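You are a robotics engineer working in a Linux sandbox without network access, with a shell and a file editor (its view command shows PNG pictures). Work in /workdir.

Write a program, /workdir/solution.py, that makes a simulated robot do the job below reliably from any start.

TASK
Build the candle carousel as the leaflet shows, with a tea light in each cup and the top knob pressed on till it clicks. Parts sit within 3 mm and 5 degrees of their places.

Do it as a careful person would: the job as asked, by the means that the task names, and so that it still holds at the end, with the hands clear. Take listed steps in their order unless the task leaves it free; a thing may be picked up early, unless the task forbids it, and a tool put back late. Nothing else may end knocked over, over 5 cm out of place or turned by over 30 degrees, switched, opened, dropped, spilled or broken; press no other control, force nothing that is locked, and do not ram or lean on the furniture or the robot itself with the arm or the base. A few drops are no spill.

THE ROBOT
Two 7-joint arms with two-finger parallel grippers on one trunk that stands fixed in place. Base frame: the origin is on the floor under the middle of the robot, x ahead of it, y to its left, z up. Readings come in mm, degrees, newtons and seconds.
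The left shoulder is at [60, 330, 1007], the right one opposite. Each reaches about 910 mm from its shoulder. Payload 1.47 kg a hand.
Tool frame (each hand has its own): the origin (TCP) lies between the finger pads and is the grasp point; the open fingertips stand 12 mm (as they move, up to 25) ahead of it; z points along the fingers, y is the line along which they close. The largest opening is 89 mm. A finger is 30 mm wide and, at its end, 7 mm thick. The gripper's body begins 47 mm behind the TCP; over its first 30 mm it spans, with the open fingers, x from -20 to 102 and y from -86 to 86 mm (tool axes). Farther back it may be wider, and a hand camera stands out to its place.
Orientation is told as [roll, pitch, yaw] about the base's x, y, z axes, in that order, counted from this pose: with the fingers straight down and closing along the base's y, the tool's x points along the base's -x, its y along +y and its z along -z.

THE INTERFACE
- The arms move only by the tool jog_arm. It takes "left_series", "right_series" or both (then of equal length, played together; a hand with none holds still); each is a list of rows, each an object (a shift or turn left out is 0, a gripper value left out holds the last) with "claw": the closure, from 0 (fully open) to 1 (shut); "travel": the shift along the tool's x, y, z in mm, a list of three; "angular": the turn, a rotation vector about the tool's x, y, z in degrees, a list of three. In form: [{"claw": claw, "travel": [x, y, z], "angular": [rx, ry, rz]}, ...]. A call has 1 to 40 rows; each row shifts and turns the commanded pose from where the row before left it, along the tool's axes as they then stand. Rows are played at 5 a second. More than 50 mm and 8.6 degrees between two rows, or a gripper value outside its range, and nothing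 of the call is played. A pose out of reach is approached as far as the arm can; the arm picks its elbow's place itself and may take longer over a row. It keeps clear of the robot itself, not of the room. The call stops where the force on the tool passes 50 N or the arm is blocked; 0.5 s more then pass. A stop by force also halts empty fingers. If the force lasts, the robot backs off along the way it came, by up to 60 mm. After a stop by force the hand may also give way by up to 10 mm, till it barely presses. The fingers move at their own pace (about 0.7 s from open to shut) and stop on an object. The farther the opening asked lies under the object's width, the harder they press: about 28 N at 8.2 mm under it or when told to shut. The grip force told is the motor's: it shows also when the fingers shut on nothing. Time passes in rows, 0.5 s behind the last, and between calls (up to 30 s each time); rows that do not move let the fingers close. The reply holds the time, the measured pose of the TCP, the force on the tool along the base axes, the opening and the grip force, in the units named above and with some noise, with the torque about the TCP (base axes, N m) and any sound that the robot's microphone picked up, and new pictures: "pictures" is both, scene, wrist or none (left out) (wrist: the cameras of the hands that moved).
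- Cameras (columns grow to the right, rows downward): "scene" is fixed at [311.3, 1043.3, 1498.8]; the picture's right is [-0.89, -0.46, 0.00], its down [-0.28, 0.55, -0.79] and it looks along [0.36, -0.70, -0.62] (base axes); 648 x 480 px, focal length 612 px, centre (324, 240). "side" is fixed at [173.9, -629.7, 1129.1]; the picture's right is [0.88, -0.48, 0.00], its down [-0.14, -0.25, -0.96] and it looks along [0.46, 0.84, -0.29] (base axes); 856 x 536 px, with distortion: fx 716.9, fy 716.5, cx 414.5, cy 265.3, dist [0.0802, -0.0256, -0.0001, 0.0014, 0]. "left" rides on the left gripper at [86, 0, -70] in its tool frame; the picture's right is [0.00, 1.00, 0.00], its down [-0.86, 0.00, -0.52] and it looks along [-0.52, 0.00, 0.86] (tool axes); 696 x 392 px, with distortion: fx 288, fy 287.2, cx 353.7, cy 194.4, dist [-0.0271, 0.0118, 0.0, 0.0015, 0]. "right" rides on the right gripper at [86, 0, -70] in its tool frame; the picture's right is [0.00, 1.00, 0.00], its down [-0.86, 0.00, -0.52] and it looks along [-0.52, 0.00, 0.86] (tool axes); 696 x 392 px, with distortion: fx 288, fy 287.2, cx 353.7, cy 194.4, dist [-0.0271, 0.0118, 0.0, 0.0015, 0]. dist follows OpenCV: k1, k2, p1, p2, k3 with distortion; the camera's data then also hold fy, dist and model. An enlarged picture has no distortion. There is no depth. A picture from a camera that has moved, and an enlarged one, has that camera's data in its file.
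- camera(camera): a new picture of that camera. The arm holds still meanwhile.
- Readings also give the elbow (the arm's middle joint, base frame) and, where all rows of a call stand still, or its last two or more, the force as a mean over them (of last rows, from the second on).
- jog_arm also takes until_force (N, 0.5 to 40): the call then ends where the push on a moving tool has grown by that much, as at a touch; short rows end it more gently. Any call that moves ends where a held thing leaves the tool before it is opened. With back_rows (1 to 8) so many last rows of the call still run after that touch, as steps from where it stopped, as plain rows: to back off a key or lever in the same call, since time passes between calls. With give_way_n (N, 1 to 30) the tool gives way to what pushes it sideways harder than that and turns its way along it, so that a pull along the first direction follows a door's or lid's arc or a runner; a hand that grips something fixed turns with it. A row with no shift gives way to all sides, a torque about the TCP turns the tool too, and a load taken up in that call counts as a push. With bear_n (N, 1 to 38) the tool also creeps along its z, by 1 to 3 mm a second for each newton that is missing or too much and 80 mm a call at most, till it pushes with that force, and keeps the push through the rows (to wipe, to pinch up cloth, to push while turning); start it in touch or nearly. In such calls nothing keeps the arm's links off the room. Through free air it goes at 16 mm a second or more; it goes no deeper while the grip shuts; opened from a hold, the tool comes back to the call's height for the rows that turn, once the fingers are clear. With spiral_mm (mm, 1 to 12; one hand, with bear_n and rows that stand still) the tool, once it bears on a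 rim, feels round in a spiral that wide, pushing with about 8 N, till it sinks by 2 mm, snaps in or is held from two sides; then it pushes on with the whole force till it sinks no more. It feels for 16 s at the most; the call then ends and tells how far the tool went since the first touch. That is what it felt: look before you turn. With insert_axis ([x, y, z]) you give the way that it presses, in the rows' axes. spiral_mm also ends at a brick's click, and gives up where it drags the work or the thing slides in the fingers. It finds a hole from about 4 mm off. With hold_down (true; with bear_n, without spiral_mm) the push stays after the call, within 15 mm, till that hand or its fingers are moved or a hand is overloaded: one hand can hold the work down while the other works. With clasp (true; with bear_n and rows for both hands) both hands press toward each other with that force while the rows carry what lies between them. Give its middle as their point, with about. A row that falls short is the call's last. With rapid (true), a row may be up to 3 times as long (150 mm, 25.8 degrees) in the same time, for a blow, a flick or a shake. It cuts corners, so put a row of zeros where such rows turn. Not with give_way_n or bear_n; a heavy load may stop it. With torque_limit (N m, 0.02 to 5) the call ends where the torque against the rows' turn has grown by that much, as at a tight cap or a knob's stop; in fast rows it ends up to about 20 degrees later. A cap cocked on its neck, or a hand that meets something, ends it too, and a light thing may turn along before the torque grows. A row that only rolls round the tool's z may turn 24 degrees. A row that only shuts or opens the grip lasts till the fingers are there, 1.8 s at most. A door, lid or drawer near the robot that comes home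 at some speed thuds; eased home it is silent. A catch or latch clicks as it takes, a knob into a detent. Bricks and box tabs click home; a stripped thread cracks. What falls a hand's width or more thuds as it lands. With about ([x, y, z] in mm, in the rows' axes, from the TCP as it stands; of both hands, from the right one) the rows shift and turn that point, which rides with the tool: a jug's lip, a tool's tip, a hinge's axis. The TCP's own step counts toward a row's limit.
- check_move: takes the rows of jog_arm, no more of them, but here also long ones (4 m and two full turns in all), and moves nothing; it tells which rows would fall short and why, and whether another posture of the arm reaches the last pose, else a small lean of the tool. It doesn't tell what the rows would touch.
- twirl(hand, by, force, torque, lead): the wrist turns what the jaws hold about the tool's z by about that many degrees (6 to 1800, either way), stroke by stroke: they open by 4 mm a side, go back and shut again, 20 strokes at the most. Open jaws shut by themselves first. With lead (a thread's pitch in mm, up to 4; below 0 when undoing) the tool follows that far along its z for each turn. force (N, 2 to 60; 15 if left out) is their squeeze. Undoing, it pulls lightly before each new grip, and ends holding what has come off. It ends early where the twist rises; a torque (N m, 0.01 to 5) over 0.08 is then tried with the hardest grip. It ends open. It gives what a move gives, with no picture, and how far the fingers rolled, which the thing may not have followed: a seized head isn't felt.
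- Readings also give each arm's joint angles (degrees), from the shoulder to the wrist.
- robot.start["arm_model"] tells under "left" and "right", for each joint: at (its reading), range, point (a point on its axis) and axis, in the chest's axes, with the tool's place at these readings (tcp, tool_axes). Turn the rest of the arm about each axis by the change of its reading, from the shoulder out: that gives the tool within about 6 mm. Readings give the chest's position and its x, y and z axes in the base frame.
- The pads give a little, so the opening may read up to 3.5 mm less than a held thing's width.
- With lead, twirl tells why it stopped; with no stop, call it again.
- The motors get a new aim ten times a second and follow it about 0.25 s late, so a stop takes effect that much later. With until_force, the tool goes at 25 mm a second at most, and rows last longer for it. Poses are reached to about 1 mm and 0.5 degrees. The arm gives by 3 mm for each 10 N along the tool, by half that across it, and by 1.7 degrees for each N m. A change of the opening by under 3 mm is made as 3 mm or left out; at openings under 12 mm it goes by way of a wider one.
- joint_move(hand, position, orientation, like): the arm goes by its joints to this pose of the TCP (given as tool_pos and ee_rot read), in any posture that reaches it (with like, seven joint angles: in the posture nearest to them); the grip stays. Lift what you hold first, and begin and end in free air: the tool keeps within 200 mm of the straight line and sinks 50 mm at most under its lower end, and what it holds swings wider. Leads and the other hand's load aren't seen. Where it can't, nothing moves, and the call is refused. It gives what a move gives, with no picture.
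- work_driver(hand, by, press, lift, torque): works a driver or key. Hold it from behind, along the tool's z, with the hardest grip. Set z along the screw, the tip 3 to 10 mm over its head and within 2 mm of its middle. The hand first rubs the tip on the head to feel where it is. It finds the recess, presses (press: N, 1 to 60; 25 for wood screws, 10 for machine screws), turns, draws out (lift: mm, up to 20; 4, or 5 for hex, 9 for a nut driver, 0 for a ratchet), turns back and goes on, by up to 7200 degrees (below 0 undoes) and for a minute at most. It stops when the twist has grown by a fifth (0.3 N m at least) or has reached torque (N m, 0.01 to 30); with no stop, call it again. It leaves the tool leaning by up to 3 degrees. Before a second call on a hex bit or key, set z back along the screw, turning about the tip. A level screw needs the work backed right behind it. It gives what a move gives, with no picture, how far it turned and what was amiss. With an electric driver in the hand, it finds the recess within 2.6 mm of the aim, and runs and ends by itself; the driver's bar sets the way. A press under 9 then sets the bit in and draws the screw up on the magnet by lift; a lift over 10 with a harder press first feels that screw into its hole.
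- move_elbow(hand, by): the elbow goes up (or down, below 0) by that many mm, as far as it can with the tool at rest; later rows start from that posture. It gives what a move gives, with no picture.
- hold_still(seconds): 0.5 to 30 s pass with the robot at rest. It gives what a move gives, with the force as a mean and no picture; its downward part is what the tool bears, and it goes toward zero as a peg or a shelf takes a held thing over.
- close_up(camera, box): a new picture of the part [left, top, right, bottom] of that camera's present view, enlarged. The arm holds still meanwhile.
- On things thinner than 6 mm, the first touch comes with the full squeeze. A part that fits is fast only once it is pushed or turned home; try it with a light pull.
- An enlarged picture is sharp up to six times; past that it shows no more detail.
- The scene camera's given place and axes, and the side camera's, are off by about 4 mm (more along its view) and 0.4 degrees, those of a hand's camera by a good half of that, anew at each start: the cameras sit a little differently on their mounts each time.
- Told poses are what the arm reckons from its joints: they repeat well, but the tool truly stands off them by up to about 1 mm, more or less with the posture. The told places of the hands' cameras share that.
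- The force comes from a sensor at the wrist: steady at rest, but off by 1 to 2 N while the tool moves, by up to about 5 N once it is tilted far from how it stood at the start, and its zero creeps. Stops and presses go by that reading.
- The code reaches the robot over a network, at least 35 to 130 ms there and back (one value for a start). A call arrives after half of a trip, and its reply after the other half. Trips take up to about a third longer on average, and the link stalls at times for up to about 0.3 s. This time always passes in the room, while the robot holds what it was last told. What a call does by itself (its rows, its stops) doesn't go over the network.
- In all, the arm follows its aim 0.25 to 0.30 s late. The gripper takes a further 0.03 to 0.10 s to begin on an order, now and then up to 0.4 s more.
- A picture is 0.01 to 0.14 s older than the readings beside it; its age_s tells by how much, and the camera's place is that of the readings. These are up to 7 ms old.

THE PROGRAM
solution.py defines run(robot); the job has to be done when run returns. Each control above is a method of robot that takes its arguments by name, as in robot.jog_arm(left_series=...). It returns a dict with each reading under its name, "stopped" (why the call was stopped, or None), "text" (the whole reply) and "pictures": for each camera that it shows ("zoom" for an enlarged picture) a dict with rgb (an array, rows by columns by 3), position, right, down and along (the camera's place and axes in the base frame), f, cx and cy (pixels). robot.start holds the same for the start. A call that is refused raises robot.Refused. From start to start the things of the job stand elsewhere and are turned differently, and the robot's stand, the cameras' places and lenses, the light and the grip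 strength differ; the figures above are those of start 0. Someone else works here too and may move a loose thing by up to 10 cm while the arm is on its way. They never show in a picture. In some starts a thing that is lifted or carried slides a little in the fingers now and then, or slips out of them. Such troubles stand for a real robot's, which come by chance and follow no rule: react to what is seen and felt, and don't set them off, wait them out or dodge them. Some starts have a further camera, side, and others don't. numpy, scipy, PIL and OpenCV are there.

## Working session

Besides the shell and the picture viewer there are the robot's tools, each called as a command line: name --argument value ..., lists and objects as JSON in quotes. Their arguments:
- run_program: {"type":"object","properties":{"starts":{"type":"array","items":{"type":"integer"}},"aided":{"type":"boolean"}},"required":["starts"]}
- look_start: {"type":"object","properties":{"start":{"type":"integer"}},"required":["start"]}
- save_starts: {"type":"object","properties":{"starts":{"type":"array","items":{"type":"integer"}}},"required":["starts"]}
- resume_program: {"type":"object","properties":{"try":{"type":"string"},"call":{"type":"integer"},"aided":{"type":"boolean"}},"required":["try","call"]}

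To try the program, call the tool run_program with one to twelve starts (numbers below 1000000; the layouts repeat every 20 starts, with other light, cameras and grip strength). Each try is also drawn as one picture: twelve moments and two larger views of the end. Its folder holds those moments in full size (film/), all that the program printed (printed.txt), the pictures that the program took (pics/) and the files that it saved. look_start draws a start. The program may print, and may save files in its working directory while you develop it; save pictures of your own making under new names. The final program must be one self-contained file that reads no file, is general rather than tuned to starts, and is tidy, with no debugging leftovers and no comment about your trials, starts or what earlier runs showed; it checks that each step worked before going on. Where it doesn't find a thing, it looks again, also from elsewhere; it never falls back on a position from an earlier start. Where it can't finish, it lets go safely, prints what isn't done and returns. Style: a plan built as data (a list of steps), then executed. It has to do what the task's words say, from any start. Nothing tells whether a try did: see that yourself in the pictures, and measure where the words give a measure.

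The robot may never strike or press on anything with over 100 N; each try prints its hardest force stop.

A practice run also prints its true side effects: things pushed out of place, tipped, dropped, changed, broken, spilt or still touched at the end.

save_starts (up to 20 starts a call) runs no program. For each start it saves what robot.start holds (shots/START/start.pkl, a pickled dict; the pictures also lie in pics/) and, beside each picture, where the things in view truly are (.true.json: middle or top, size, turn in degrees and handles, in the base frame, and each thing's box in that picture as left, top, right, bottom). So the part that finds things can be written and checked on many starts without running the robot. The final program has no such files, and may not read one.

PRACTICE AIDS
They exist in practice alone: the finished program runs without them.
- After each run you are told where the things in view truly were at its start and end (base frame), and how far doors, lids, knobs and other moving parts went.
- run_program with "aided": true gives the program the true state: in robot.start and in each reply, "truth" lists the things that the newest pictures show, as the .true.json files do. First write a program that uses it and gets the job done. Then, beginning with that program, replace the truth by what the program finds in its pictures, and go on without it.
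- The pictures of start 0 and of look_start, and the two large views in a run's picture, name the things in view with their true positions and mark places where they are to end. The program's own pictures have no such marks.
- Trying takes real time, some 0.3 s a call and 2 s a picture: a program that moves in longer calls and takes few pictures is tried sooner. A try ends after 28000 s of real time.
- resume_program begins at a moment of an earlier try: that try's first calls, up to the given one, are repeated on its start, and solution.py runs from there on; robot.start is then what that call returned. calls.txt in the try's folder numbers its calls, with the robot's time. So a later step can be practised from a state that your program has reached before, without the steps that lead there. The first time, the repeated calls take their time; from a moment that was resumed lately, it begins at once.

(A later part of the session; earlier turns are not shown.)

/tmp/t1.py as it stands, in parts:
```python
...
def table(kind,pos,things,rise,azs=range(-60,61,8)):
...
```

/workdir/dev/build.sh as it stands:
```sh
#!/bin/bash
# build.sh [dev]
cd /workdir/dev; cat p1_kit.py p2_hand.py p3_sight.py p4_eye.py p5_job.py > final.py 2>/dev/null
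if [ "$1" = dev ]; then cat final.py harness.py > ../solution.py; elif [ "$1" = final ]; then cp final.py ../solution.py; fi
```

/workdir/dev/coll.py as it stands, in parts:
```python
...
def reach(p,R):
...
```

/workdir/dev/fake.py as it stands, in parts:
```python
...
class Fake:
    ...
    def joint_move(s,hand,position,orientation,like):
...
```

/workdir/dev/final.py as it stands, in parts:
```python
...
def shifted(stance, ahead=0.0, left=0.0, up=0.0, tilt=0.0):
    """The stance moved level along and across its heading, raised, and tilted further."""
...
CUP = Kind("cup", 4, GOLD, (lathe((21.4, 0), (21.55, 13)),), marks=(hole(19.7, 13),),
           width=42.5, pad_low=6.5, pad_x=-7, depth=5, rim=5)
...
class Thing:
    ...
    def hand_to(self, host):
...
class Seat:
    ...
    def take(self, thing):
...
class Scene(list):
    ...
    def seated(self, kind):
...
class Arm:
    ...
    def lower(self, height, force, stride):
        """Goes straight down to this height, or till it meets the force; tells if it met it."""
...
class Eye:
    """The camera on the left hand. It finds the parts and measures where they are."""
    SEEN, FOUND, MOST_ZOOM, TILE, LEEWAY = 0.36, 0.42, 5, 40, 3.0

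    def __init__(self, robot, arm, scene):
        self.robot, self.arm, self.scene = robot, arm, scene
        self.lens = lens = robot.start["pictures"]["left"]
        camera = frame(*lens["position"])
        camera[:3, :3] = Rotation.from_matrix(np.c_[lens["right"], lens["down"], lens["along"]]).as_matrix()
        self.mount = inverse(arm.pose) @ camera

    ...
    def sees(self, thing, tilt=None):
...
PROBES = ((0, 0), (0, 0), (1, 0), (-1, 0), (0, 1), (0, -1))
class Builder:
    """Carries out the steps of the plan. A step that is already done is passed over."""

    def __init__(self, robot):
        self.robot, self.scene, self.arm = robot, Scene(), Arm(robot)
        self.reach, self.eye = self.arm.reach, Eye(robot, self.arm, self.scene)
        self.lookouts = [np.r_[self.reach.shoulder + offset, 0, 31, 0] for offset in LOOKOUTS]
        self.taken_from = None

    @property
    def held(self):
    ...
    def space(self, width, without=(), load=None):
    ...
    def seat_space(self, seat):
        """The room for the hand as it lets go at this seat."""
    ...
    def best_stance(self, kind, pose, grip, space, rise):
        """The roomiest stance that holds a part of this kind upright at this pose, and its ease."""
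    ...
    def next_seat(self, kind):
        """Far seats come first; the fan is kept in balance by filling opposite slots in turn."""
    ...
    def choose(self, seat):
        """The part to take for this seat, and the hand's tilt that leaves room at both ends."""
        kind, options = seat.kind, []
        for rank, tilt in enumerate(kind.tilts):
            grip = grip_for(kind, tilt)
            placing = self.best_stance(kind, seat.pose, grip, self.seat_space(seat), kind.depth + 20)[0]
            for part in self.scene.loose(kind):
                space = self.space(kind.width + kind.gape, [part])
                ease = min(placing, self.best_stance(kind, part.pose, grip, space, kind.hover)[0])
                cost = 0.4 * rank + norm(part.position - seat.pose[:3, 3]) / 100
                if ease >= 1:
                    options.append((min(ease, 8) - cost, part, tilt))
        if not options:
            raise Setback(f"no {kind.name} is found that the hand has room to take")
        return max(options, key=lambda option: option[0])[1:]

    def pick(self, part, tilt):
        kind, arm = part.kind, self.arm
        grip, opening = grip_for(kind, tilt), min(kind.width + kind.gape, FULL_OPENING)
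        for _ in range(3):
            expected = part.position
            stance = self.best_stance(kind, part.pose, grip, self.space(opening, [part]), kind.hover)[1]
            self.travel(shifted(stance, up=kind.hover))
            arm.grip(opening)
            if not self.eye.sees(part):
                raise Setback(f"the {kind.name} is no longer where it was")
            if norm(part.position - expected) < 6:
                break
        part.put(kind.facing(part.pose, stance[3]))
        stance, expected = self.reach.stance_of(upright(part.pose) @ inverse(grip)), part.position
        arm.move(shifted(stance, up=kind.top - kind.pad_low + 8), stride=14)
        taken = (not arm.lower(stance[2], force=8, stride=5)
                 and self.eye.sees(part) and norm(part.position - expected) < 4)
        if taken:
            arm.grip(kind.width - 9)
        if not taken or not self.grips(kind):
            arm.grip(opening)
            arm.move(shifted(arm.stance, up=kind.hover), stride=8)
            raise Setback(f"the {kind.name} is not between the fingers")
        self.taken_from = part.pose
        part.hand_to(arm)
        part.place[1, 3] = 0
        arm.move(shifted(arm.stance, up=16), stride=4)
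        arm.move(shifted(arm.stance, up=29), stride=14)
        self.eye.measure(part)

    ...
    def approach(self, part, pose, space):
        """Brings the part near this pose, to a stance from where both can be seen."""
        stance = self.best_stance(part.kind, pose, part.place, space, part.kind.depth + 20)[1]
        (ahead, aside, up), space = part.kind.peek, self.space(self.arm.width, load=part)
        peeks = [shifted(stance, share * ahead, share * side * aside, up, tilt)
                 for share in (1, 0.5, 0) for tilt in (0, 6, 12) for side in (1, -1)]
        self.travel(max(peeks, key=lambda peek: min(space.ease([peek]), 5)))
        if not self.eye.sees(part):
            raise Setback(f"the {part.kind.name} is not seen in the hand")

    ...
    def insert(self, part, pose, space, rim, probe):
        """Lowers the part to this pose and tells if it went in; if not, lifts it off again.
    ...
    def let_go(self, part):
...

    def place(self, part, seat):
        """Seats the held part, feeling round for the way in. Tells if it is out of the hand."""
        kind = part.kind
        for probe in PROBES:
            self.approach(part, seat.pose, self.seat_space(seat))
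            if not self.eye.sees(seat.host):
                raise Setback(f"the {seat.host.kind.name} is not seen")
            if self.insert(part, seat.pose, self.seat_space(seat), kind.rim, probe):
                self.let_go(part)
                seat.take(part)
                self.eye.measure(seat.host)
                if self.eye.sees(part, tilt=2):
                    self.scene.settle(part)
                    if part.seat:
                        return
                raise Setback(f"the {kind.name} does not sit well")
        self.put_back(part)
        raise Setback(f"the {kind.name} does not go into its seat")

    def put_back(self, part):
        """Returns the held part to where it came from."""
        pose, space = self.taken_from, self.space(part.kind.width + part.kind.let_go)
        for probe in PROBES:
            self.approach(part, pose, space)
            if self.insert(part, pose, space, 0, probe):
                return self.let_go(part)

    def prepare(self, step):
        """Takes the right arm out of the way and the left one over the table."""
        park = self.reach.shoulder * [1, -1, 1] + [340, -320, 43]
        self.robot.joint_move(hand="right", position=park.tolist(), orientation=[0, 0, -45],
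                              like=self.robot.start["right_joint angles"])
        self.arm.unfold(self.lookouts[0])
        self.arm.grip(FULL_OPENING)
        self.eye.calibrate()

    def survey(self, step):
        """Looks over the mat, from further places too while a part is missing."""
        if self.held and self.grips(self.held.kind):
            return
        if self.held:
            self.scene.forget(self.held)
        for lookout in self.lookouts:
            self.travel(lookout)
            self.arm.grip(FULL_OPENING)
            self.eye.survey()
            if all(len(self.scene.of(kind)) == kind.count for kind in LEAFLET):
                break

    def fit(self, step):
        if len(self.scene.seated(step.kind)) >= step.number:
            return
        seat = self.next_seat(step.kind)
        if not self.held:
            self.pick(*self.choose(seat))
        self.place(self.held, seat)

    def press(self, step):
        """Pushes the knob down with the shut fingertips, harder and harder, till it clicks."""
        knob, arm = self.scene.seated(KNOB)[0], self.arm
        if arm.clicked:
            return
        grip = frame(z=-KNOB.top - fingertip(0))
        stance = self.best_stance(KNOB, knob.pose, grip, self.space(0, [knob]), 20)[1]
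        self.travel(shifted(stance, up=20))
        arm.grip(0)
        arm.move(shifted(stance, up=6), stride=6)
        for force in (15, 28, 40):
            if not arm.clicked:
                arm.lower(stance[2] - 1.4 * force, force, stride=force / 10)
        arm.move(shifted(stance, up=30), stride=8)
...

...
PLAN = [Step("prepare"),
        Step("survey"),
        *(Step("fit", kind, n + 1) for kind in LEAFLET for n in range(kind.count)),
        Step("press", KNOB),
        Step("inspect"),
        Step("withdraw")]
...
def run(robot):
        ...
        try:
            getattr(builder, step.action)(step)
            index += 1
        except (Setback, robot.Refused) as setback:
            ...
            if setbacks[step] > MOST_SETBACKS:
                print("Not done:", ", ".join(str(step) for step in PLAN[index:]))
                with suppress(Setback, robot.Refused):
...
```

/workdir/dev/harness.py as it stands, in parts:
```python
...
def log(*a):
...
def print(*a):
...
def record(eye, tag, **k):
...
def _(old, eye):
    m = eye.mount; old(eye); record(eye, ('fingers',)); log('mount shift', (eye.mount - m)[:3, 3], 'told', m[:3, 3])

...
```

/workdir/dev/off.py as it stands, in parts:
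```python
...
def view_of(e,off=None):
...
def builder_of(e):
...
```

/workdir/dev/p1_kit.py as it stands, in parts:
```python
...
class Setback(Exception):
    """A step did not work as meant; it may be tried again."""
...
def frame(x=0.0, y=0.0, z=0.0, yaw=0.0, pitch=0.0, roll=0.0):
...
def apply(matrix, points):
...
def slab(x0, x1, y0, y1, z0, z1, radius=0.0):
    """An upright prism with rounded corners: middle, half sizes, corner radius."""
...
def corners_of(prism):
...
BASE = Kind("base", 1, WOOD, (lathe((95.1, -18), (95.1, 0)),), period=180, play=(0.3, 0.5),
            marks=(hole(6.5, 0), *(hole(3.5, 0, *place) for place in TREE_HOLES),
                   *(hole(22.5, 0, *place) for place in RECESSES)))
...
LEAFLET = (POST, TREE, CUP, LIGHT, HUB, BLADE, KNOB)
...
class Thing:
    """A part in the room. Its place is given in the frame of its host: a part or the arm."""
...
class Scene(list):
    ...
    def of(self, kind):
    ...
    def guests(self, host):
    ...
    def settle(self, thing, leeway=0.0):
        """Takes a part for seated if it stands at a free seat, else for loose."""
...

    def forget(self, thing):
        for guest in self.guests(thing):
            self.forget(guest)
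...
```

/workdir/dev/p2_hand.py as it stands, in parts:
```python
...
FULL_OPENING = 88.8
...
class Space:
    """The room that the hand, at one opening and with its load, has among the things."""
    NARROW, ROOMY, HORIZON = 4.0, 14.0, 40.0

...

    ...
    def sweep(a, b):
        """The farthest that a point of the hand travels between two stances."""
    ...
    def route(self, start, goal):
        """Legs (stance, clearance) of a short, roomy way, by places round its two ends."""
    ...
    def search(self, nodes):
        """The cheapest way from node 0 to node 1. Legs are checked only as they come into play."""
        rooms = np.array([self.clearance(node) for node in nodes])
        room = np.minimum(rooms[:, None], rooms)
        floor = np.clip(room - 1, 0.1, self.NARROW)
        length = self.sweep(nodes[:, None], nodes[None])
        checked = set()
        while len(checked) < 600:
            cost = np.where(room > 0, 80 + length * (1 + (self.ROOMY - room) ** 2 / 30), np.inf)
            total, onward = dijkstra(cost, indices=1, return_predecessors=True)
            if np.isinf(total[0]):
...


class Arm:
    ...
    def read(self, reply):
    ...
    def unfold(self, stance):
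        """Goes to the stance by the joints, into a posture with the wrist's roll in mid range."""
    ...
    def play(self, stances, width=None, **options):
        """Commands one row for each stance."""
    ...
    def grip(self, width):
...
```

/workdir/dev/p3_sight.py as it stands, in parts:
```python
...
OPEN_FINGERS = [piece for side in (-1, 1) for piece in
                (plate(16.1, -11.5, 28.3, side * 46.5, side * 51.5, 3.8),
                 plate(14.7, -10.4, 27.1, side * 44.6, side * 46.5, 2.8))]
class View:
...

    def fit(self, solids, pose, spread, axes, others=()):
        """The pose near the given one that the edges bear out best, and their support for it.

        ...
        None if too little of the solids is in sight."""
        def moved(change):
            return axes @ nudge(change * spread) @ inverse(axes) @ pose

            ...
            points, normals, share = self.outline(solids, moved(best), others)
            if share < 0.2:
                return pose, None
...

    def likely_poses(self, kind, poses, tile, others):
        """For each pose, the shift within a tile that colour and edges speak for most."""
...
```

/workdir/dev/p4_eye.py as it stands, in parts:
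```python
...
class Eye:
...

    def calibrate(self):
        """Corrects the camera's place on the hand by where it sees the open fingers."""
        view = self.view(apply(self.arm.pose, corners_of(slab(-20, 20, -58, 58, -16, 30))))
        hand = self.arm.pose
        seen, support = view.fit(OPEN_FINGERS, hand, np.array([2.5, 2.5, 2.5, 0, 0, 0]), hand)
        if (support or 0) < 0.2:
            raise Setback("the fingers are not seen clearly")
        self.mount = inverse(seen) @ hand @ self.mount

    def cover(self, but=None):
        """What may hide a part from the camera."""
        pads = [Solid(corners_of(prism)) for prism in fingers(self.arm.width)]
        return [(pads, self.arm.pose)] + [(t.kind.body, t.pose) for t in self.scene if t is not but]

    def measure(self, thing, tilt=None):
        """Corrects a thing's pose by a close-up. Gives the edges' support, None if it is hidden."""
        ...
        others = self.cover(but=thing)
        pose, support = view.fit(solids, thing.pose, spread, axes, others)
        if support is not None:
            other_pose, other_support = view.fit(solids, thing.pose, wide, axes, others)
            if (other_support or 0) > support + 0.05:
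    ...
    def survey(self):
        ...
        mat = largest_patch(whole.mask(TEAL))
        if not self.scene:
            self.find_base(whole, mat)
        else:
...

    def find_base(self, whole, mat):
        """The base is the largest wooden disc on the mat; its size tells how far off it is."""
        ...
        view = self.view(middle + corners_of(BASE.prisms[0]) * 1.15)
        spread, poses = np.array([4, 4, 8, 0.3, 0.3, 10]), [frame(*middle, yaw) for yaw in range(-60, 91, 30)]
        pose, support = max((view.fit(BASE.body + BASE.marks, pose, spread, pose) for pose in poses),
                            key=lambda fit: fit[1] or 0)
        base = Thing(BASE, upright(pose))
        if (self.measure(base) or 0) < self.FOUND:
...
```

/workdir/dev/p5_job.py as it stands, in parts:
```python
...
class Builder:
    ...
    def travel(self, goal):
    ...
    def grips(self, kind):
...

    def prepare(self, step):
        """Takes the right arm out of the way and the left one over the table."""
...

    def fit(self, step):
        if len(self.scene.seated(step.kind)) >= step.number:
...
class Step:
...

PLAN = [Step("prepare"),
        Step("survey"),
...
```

```bash
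cd /workdir/dev && python - <<'E'
import re
def sub(f,a,b):
    s=open(f).read(); assert s.count(a)==1,(f,a,s.count(a)); open(f,'w').write(s.replace(a,b))
sub('p2_hand.py','''        checked = set()
        while len(checked) < 600:
            cost = np.where(room > 0, 80 + length * (1 + (self.ROOMY - room) ** 2 / 30), np.inf)
            total, onward = dijkstra(cost, indices=1, return_predecessors=True)''','''        checked = set()
        while len(checked) < 600:
            cost = 80 + length * (1 + (self.ROOMY - room) ** 2 / 30) + self.TOLL * (room == 0).sum(1)
            total, onward = dijkstra(np.where(room > 0, cost, 0), indices=1, return_predecessors=True)''')
sub('p2_hand.py','NARROW, ROOMY, HORIZON = 4.0, 14.0, 40.0','NARROW, ROOMY, HORIZON, TOLL = 4.0, 14.0, 40.0, 20.0')
E
./build.sh; cat > t19.py <<'E'
from off import *
import re,glob
# replay the routes of logged runs
def cases(run):
    L=raw(run); last=None
    for l in open(f'/workdir/runs/{run}/out.txt'):
        m=re.search(r'see#(\d+)',l)
        if m: last=int(m.group(1))
        m=re.search(r'route to \[(.*?)\]',l)
        if m and last and 'held' in L[last] and L[last]['held']: yield L[last],np.array(m.group(1).split(),float)
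C=list(cases('018_start26'))
b=builder_of(raw('018_start27')[56]); e,st=b.best_stance(CUP,b.next_seat(CUP).pose,b.held.place,b.seat_space(b.next_seat(CUP)),25); C.append((raw('018_start27')[56],shifted(st,up=25)))
for toll in (0,10,30,80):
    Space.TOLL=toll; out=[]; T=0
    for e,goal in C:
        b=builder_of(e); sp=b.space(b.arm.width,load=b.held); t=time.time()
        if toll==0 and e is C[-1][0]: continue
        try: legs=sp.route(b.arm.stance,goal)
        except Setback: out.append('FAIL'); continue
        P=[b.arm.stance]+[s for s,_ in legs]; dur=sum(sp.sweep(p,q)/max(8,1.85*r)/5+1 for p,q,(_,r) in zip(P,P[1:],legs)); T+=dur
        out.append(f'{min(r for _,r in legs):.0f}/{dur:.0f}/{time.time()-t:.1f}')
    print(toll,round(T),' '.join(out))
E
python t19.py
```

```text
0 114 10/3/0.2 11/3/0.2 11/6/1.3 9/8/4.2 7/9/3.9 14/4/0.5 14/7/1.2 8/6/1.7 7/9/2.2 12/4/0.3 14/6/1.1 14/6/0.3 14/5/0.3 14/6/0.3 14/3/0.3 14/8/1.0 14/7/1.3 14/5/0.3 2/8/0.7
10 122 10/3/0.1 11/3/0.2 11/6/0.8 9/8/3.1 7/9/3.8 14/4/0.4 14/7/1.1 8/6/1.6 7/8/1.6 12/4/0.3 14/6/1.1 14/6/0.3 14/5/0.3 14/6/0.3 14/3/0.3 14/8/1.0 14/7/1.2 14/5/0.3 2/8/0.7 12/8/6.2
30 123 10/3/0.1 11/3/0.2 11/6/1.0 9/8/2.6 6/10/3.6 14/4/0.5 14/7/1.3 8/6/2.2 7/8/1.8 12/4/0.3 14/6/1.2 14/6/0.3 14/5/0.4 14/6/0.3 14/3/0.3 14/8/1.1 14/7/1.3 14/5/0.3 2/8/0.7 12/8/5.8
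80 122 10/3/0.2 11/3/0.2 11/6/0.8 9/8/2.6 6/10/3.3 14/4/0.4 14/7/1.2 8/6/1.7 7/8/1.6 12/4/0.4 14/6/1.3 14/6/0.3 14/5/0.3 14/6/0.3 14/3/0.3 14/8/1.1 14/7/1.4 14/5/0.4 2/8/0.7 12/8/5.1
```

```bash
cd /workdir/dev && cat > ed.py <<'E'
def sub(f,a,b):
    s=open(f).read(); assert s.count(a)==1,(f,a,s.count(a)); open(f,'w').write(s.replace(a,b))
def between(f,a,z,b):
    s=open(f).read(); assert s.count(a)==1,(f,a,s.count(a)); i=s.index(a); j=s.index(z,i) if z else len(s); open(f,'w').write(s[:i]+b+s[j:])
E
python - <<'E'
from ed import *
sub('p2_hand.py','40.0, 20.0','40.0, 30.0')
sub('p2_hand.py','''        """The cheapest way from node 0 to node 1. Legs are checked only as they come into play."""''','''        """The cheapest way from node 0 to node 1.

        Legs are checked only as they come into play; each blocked one makes its ends dearer."""''')
between('p3_sight.py','    def fit(self, solids','        def moved','''    def fit(self, solids, pose, spread, axes, others=(), in_sight=0.2):
        """The pose near the given one that the edges bear out best, and their support for it.

        The spread tells how far the pose may be off, along and about the axes. The support is
        None if too small a share of the solids is in sight."""
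''')
sub('p3_sight.py','if share < 0.2:','if share < in_sight:')
sub('p3_sight.py','''    def likely_poses(''','''    def best_fit(self, solids, poses, spread):
        fits = (self.fit(solids, pose, np.array(spread), pose) for pose in poses)
        return max(((pose, support or 0) for pose, support in fits), key=lambda fit: fit[1])

    def likely_poses(''')
between('p4_eye.py','    def calibrate(','    def cover(','''    def calibrate(self):
        """Corrects the camera's place on the hand by the open fingers, if it sees them clearly."""
        view = self.view(apply(self.arm.pose, corners_of(slab(-20, 20, -58, 58, -16, 30))))
        hand = self.arm.pose
        guesses = [hand @ frame(x, 0, z) for x in (-5, 0, 5) for z in range(-9, 10, 3)]
        seen = view.best_fit(OPEN_FINGERS, guesses, (3, 3, 3, 0, 0, 0))[0]
        seen, support = view.best_fit(OPEN_FINGERS, [seen], (1, 1, 1, 0.3, 0.3, 0.3))
        if support >= self.SEEN:
            self.mount = inverse(seen) @ hand @ self.mount
        return support >= self.SEEN

''')
sub('p4_eye.py','def measure(self, thing, tilt=None):','def measure(self, thing, tilt=None, in_sight=0.2):')
sub('p4_eye.py','spread, axes, others)','spread, axes, others, in_sight)')
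sub('p4_eye.py','wide, axes, others)','wide, axes, others, in_sight)')
between('p4_eye.py','        if not self.scene:\n','    def find_base(','''        if self.scene:
            self.check()
        else:
            self.find_base(whole, mat)
        for kind in LEAFLET:
            if len(self.scene.of(kind)) < kind.count:
                self.search(kind, whole, mat)

    def check(self):
        """Looks at the parts that are well in sight, and forgets those that are gone."""
        self.measure(self.scene.of(BASE)[0])
        parts = [part for kind in LEAFLET for part in self.scene.of(kind) if part.host is not self.arm]
        supports = {part: self.measure(part, 2 if part.seat else None, in_sight=0.5) for part in parts}
        for part in reversed(parts):
            if supports[part] is None or self.scene.guests(part):
                continue
            if supports[part] < self.SEEN:
                self.scene.remove(part)
            elif part.seat:
                self.scene.settle(part, self.LEEWAY)

''')
between('p4_eye.py','        spread, poses = np.array([4, 4, 8','        base = Thing(BASE','''        poses = [frame(*middle, yaw) for yaw in range(-60, 91, 30)]
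        pose = view.best_fit(BASE.body + BASE.marks, poses, (4, 4, 8, 0.3, 0.3, 10))[0]
''')
between('p1_kit.py','\n    def forget(',None,'')
s=open('p1_kit.py').read(); open('p1_kit.py','w').write(s.rstrip('\n')+'\n\n\n')
between('p5_job.py','    def prepare(','    def fit(','''    def park(self, step):
        """Takes the right arm out of the way and the left one over the table."""
        park = self.reach.shoulder * [1, -1, 1] + [340, -320, 43]
        self.robot.joint_move(hand="right", position=park.tolist(), orientation=[0, 0, -45],
                              like=self.robot.start["right_joint angles"])
        self.arm.unfold(self.lookouts[0])
        self.arm.grip(FULL_OPENING)

    def calibrate(self, step):
        for lookout in self.lookouts:
            self.travel(lookout)
            if self.eye.calibrate():
                return
        raise Setback("the fingers are not seen clearly")

    def survey(self, step):
        """Looks over the mat, from further places too while a part is missing."""
        if self.held and not self.grips(self.held.kind):
            self.scene.remove(self.held)
        for lookout in self.lookouts:
            self.travel(lookout)
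            if not self.held:
                self.arm.grip(FULL_OPENING)
            self.eye.survey()
            if all(len(self.scene.of(kind)) == kind.count for kind in LEAFLET):
                break

''')
sub('p5_job.py','PLAN = [Step("prepare"),','PLAN = [Step("park"),\n        Step("calibrate"),')
sub('harness.py',"m = eye.mount; old(eye); record(eye, ('fingers',)); log('mount shift', (eye.mount - m)[:3, 3], 'told', m[:3, 3])","m = eye.mount; ok = old(eye); record(eye, ('fingers',)); log('mount shift', (eye.mount - m)[:3, 3], 'told', m[:3, 3], ok); return ok")
E
grep -n "forget" p*.py; tail -5 p1_kit.py; ./build.sh; cat > t17.py <<'E'
from off import *
import glob
for f in sorted(glob.glob('/workdir/runs/01[78]_*')):
    r=f.split('/')[-1]; L=raw(r); e=L[0]
    v=view_of(e); H=e['hand']; t=time.time()
    told=inverse(e['mount'])
    res=[]
    for off in ((6,4,-8),(-6,-4,8),(0,0,0)):
        seen = v.best_fit(OPEN_FINGERS, [H @ frame(*off)@frame(x, 0, z) for x in (-5, 0, 5) for z in range(-9, 10, 3)], (3, 3, 3, 0, 0, 0))[0]
        seen, support = v.best_fit(OPEN_FINGERS, [seen], (1, 1, 1, 0.3, 0.3, 0.3)); d=inverse(H)@seen
        res.append(f'{support:.2f} {d[:3,3].round(1)}')
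    print(r,*res,Rotation.from_matrix(d[:3,:3]).as_rotvec(degrees=True),round((time.time()-t)/3,1))
E
python t17.py
```

```text
p4_eye.py:87:        """Looks at the parts that are well in sight, and forgets those that are gone."""
        for seat in self.free_seats(thing.kind):
            if seat.holds(thing, leeway):
                seat.take(thing)


017_start20 0.45 [ 0. -0.  0.] 0.45 [ 0. -0.  0.] 0.45 [ 0. -0.  0.] [-0.16 -0.01 -0.04] 5.9
017_start21 0.40 [-0.  0. -0.] 0.40 [-0.  0. -0.] 0.40 [-0.  0. -0.] [ 0.05 -0.01  0.02] 7.1
017_start22 0.42 [-0. -0. -0.] 0.42 [-0. -0. -0.] 0.42 [-0.  -0.  -0.1] [-0.15  0.02 -0.12] 7.4
017_start23 0.44 [-0. -0. -0.] 0.44 [-0. -0. -0.] 0.44 [-0. -0.  0.] [-0.08  0.17 -0.05] 5.7
017_start24 0.41 [-0.  -0.1  0. ] 0.41 [-0.  -0.1  0. ] 0.41 [-0.  -0.1  0. ] [-0.14  0.02 -0.1 ] 6.6
017_start25 0.41 [-0.  0. -0.] 0.41 [-0.  0. -0.] 0.41 [-0.  0. -0.] [ 0.05 -0.04  0.01] 6.2
018_start22 0.41 [-0.  -0.  -0.1] 0.41 [-0.  -0.  -0.1] 0.41 [-0.  -0.  -0.1] [-0.15  0.02 -0.11] 6.7
018_start26 0.42 [-0.  0. -0.] 0.42 [-0.  0. -0.] 0.42 [-0.  0. -0.] [ 0.12  0.03 -0.01] 5.6
018_start27 0.43 [-0. -0.  0.] 0.43 [-0. -0.  0.] 0.43 [-0. -0.  0.] [ 0.04  0.1  -0.03] 5.2
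018_start28 0.43 [-0.  0.  0.] 0.43 [-0.  0.  0.] 0.43 [-0.  0.  0.] [0.08 0.04 0.01] 4.1
018_start29 0.42 [-0. -0. -0.] 0.42 [-0. -0. -0.] 0.42 [-0. -0. -0.] [-0.02 -0.   -0.06] 4.8
018_start30 0.44 [ 0. -0. -0.] 0.44 [ 0. -0. -0.] 0.44 [ 0. -0. -0.] [ 0.13 -0.04 -0.04] 5.9
018_start31 0.45 [-0.  0. -0.] 0.45 [-0.  0. -0.] 0.45 [-0.  0. -0.] [0.1  0.01 0.07] 5.9
018_start32 0.43 [ 0. -0. -0.] 0.43 [ 0. -0. -0.] 0.43 [ 0. -0. -0.] [-0.01 -0.05 -0.03] 6.4
018_start33 0.44 [-0. -0.  0.] 0.44 [-0. -0.  0.] 0.44 [-0. -0.  0.] [-0.    0.02 -0.19] 6.0
018_start34 0.46 [-0.  -0.   6.9] 0.46 [-0.  -0.   6.9] 0.46 [-0.  -0.   6.9] [ 0.01  0.16 -0.1 ] 5.8
018_start35 0.39 [ 0. -0. -0.] 0.39 [-0. -0. -0.] 0.39 [-0. -0. -0.] [ 0.01  0.01 -0.07] 6.5
018_start36 0.46 [ 0.  -0.1  0.4] 0.45 [-0.  -0.1  0.4] 0.46 [ 0.  -0.1  0.4] [-0.34 -0.02 -0.14] 5.3
```

```bash
cd /workdir/dev && python - <<'E'
from ed import *
sub('p4_eye.py','''        if support >= self.SEEN:
            self.mount = inverse(seen) @ hand @ self.mount
        return support >= self.SEEN
''','''        if support >= self.FINGERS_SEEN:
            self.mount = inverse(seen) @ hand @ self.mount
        return support >= self.FINGERS_SEEN
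''')
sub('p4_eye.py','    SEEN, FOUND, MOST_ZOOM, TILE, LEEWAY = 0.36, 0.42, 5, 40, 3.0','    FINGERS_SEEN, SEEN, FOUND = 0.3, 0.36, 0.42\n    MOST_ZOOM, TILE, LEEWAY = 5, 40, 3.0')
sub('p4_eye.py',"for part in self.scene.of(kind) if part.host is not self.arm]","for part in self.scene.of(kind)]")
sub('p5_job.py','''    """Carries out the steps of the plan. A step that is already done is passed over."""''','''    """Carries out the steps of the plan."""''')
sub('p5_job.py','self.taken_from = None','self.taken_from, self.tries = None, Counter()')
sub('p5_job.py','''                cost = 0.4 * rank + norm(part.position - seat.pose[:3, 3]) / 100
''','''                cost = (0.4 * rank + norm(part.position - seat.pose[:3, 3]) / 100
                        + 2 * self.tries[seat, tilt] + 2 * self.tries[part])
''')
sub('p5_job.py','''        return max(options, key=lambda option: option[0])[1:]
''','''        _, part, tilt = max(options, key=lambda option: option[0])
        self.tries.update([(seat, tilt), part])
        return part, tilt
''')
sub('p5_job.py','''        if not self.eye.sees(part):
            raise Setback(f"the {part.kind.name} is not seen in the hand")
''','''        return self.eye.sees(part)
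''')
sub('p5_job.py','''to a stance from where both can be seen."""''','''to look at both; tells if the part is seen."""''')
between('p5_job.py','    def place(','    def park(','''    def place(self, part, seat):
        """Seats the held part, feeling round for the way in, and looks how it sits."""
        kind = part.kind
        for probe in PROBES:
            if not self.approach(part, seat.pose, self.seat_space(seat)):
                raise Setback(f"the {kind.name} is not seen in the hand")
            if not self.eye.sees(seat.host):
                raise Setback(f"the {seat.host.kind.name} is not seen")
            if self.insert(part, seat.pose, self.seat_space(seat), kind.rim, probe):
                break
        else:
            raise Setback(f"the {kind.name} does not go into its seat")
        self.let_go(part)
        seat.take(part)
        self.eye.measure(seat.host)
        seen = self.eye.sees(part, tilt=2)
        self.scene.settle(part)
        if not (seen and part.seat):
            part.hand_to(None)
            raise Setback(f"the {kind.name} does not sit well")

    def empty_hand(self):
        """Returns what the hand still holds to where it came from."""
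        part = self.held
        if part and not self.grips(part.kind):
            self.scene.remove(part)
        elif part:
            pose, space = self.taken_from, self.space(part.kind.width + part.kind.let_go)
            for probe in PROBES:
                self.approach(part, pose, space)
                if self.insert(part, pose, space, 0, probe):
                    break
            else:
                self.arm.lower(self.arm.height - part.kind.depth - 30, force=5, stride=2)
            self.let_go(part)

''')
between('p5_job.py','''        if self.held and not self.grips(self.held.kind):''','            self.eye.survey()','''        self.empty_hand()
        for lookout in self.lookouts:
            self.travel(lookout)
            self.arm.grip(FULL_OPENING)
''')
between('p5_job.py','    def fit(','    def press(','''    def fit(self, step):
        seat = self.next_seat(step.kind)
        part, tilt = self.choose(seat)
        self.pick(part, tilt)
        self.place(part, seat)

''')
sub('p5_job.py','''        if arm.clicked:
            return
''','')
sub('p5_job.py','''        if self.held:
            self.put_back(self.held)
        self.travel(shifted(self.lookouts[0], ahead=-60, up=40))
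''','''        self.empty_hand()
        self.travel(shifted(self.lookouts[0], ahead=-60, up=40))

    def has_done(self, step):
        if step.action == "fit":
            return len(self.scene.seated(step.kind)) >= step.number
        return step.action == "press" and self.arm.clicked
''')
sub('p5_job.py','''            getattr(builder, step.action)(step)
''','''            if not builder.has_done(step):
                getattr(builder, step.action)(step)
''')
sub('p5_job.py','''for step in PLAN[index:]))''','''for step in PLAN[index:] if not builder.has_done(step)))''')
E
./build.sh dev; python -c "import final"; python -m pyflakes final.py 2>&1 | head
```

```text
python3.13: No module named pyflakes
```

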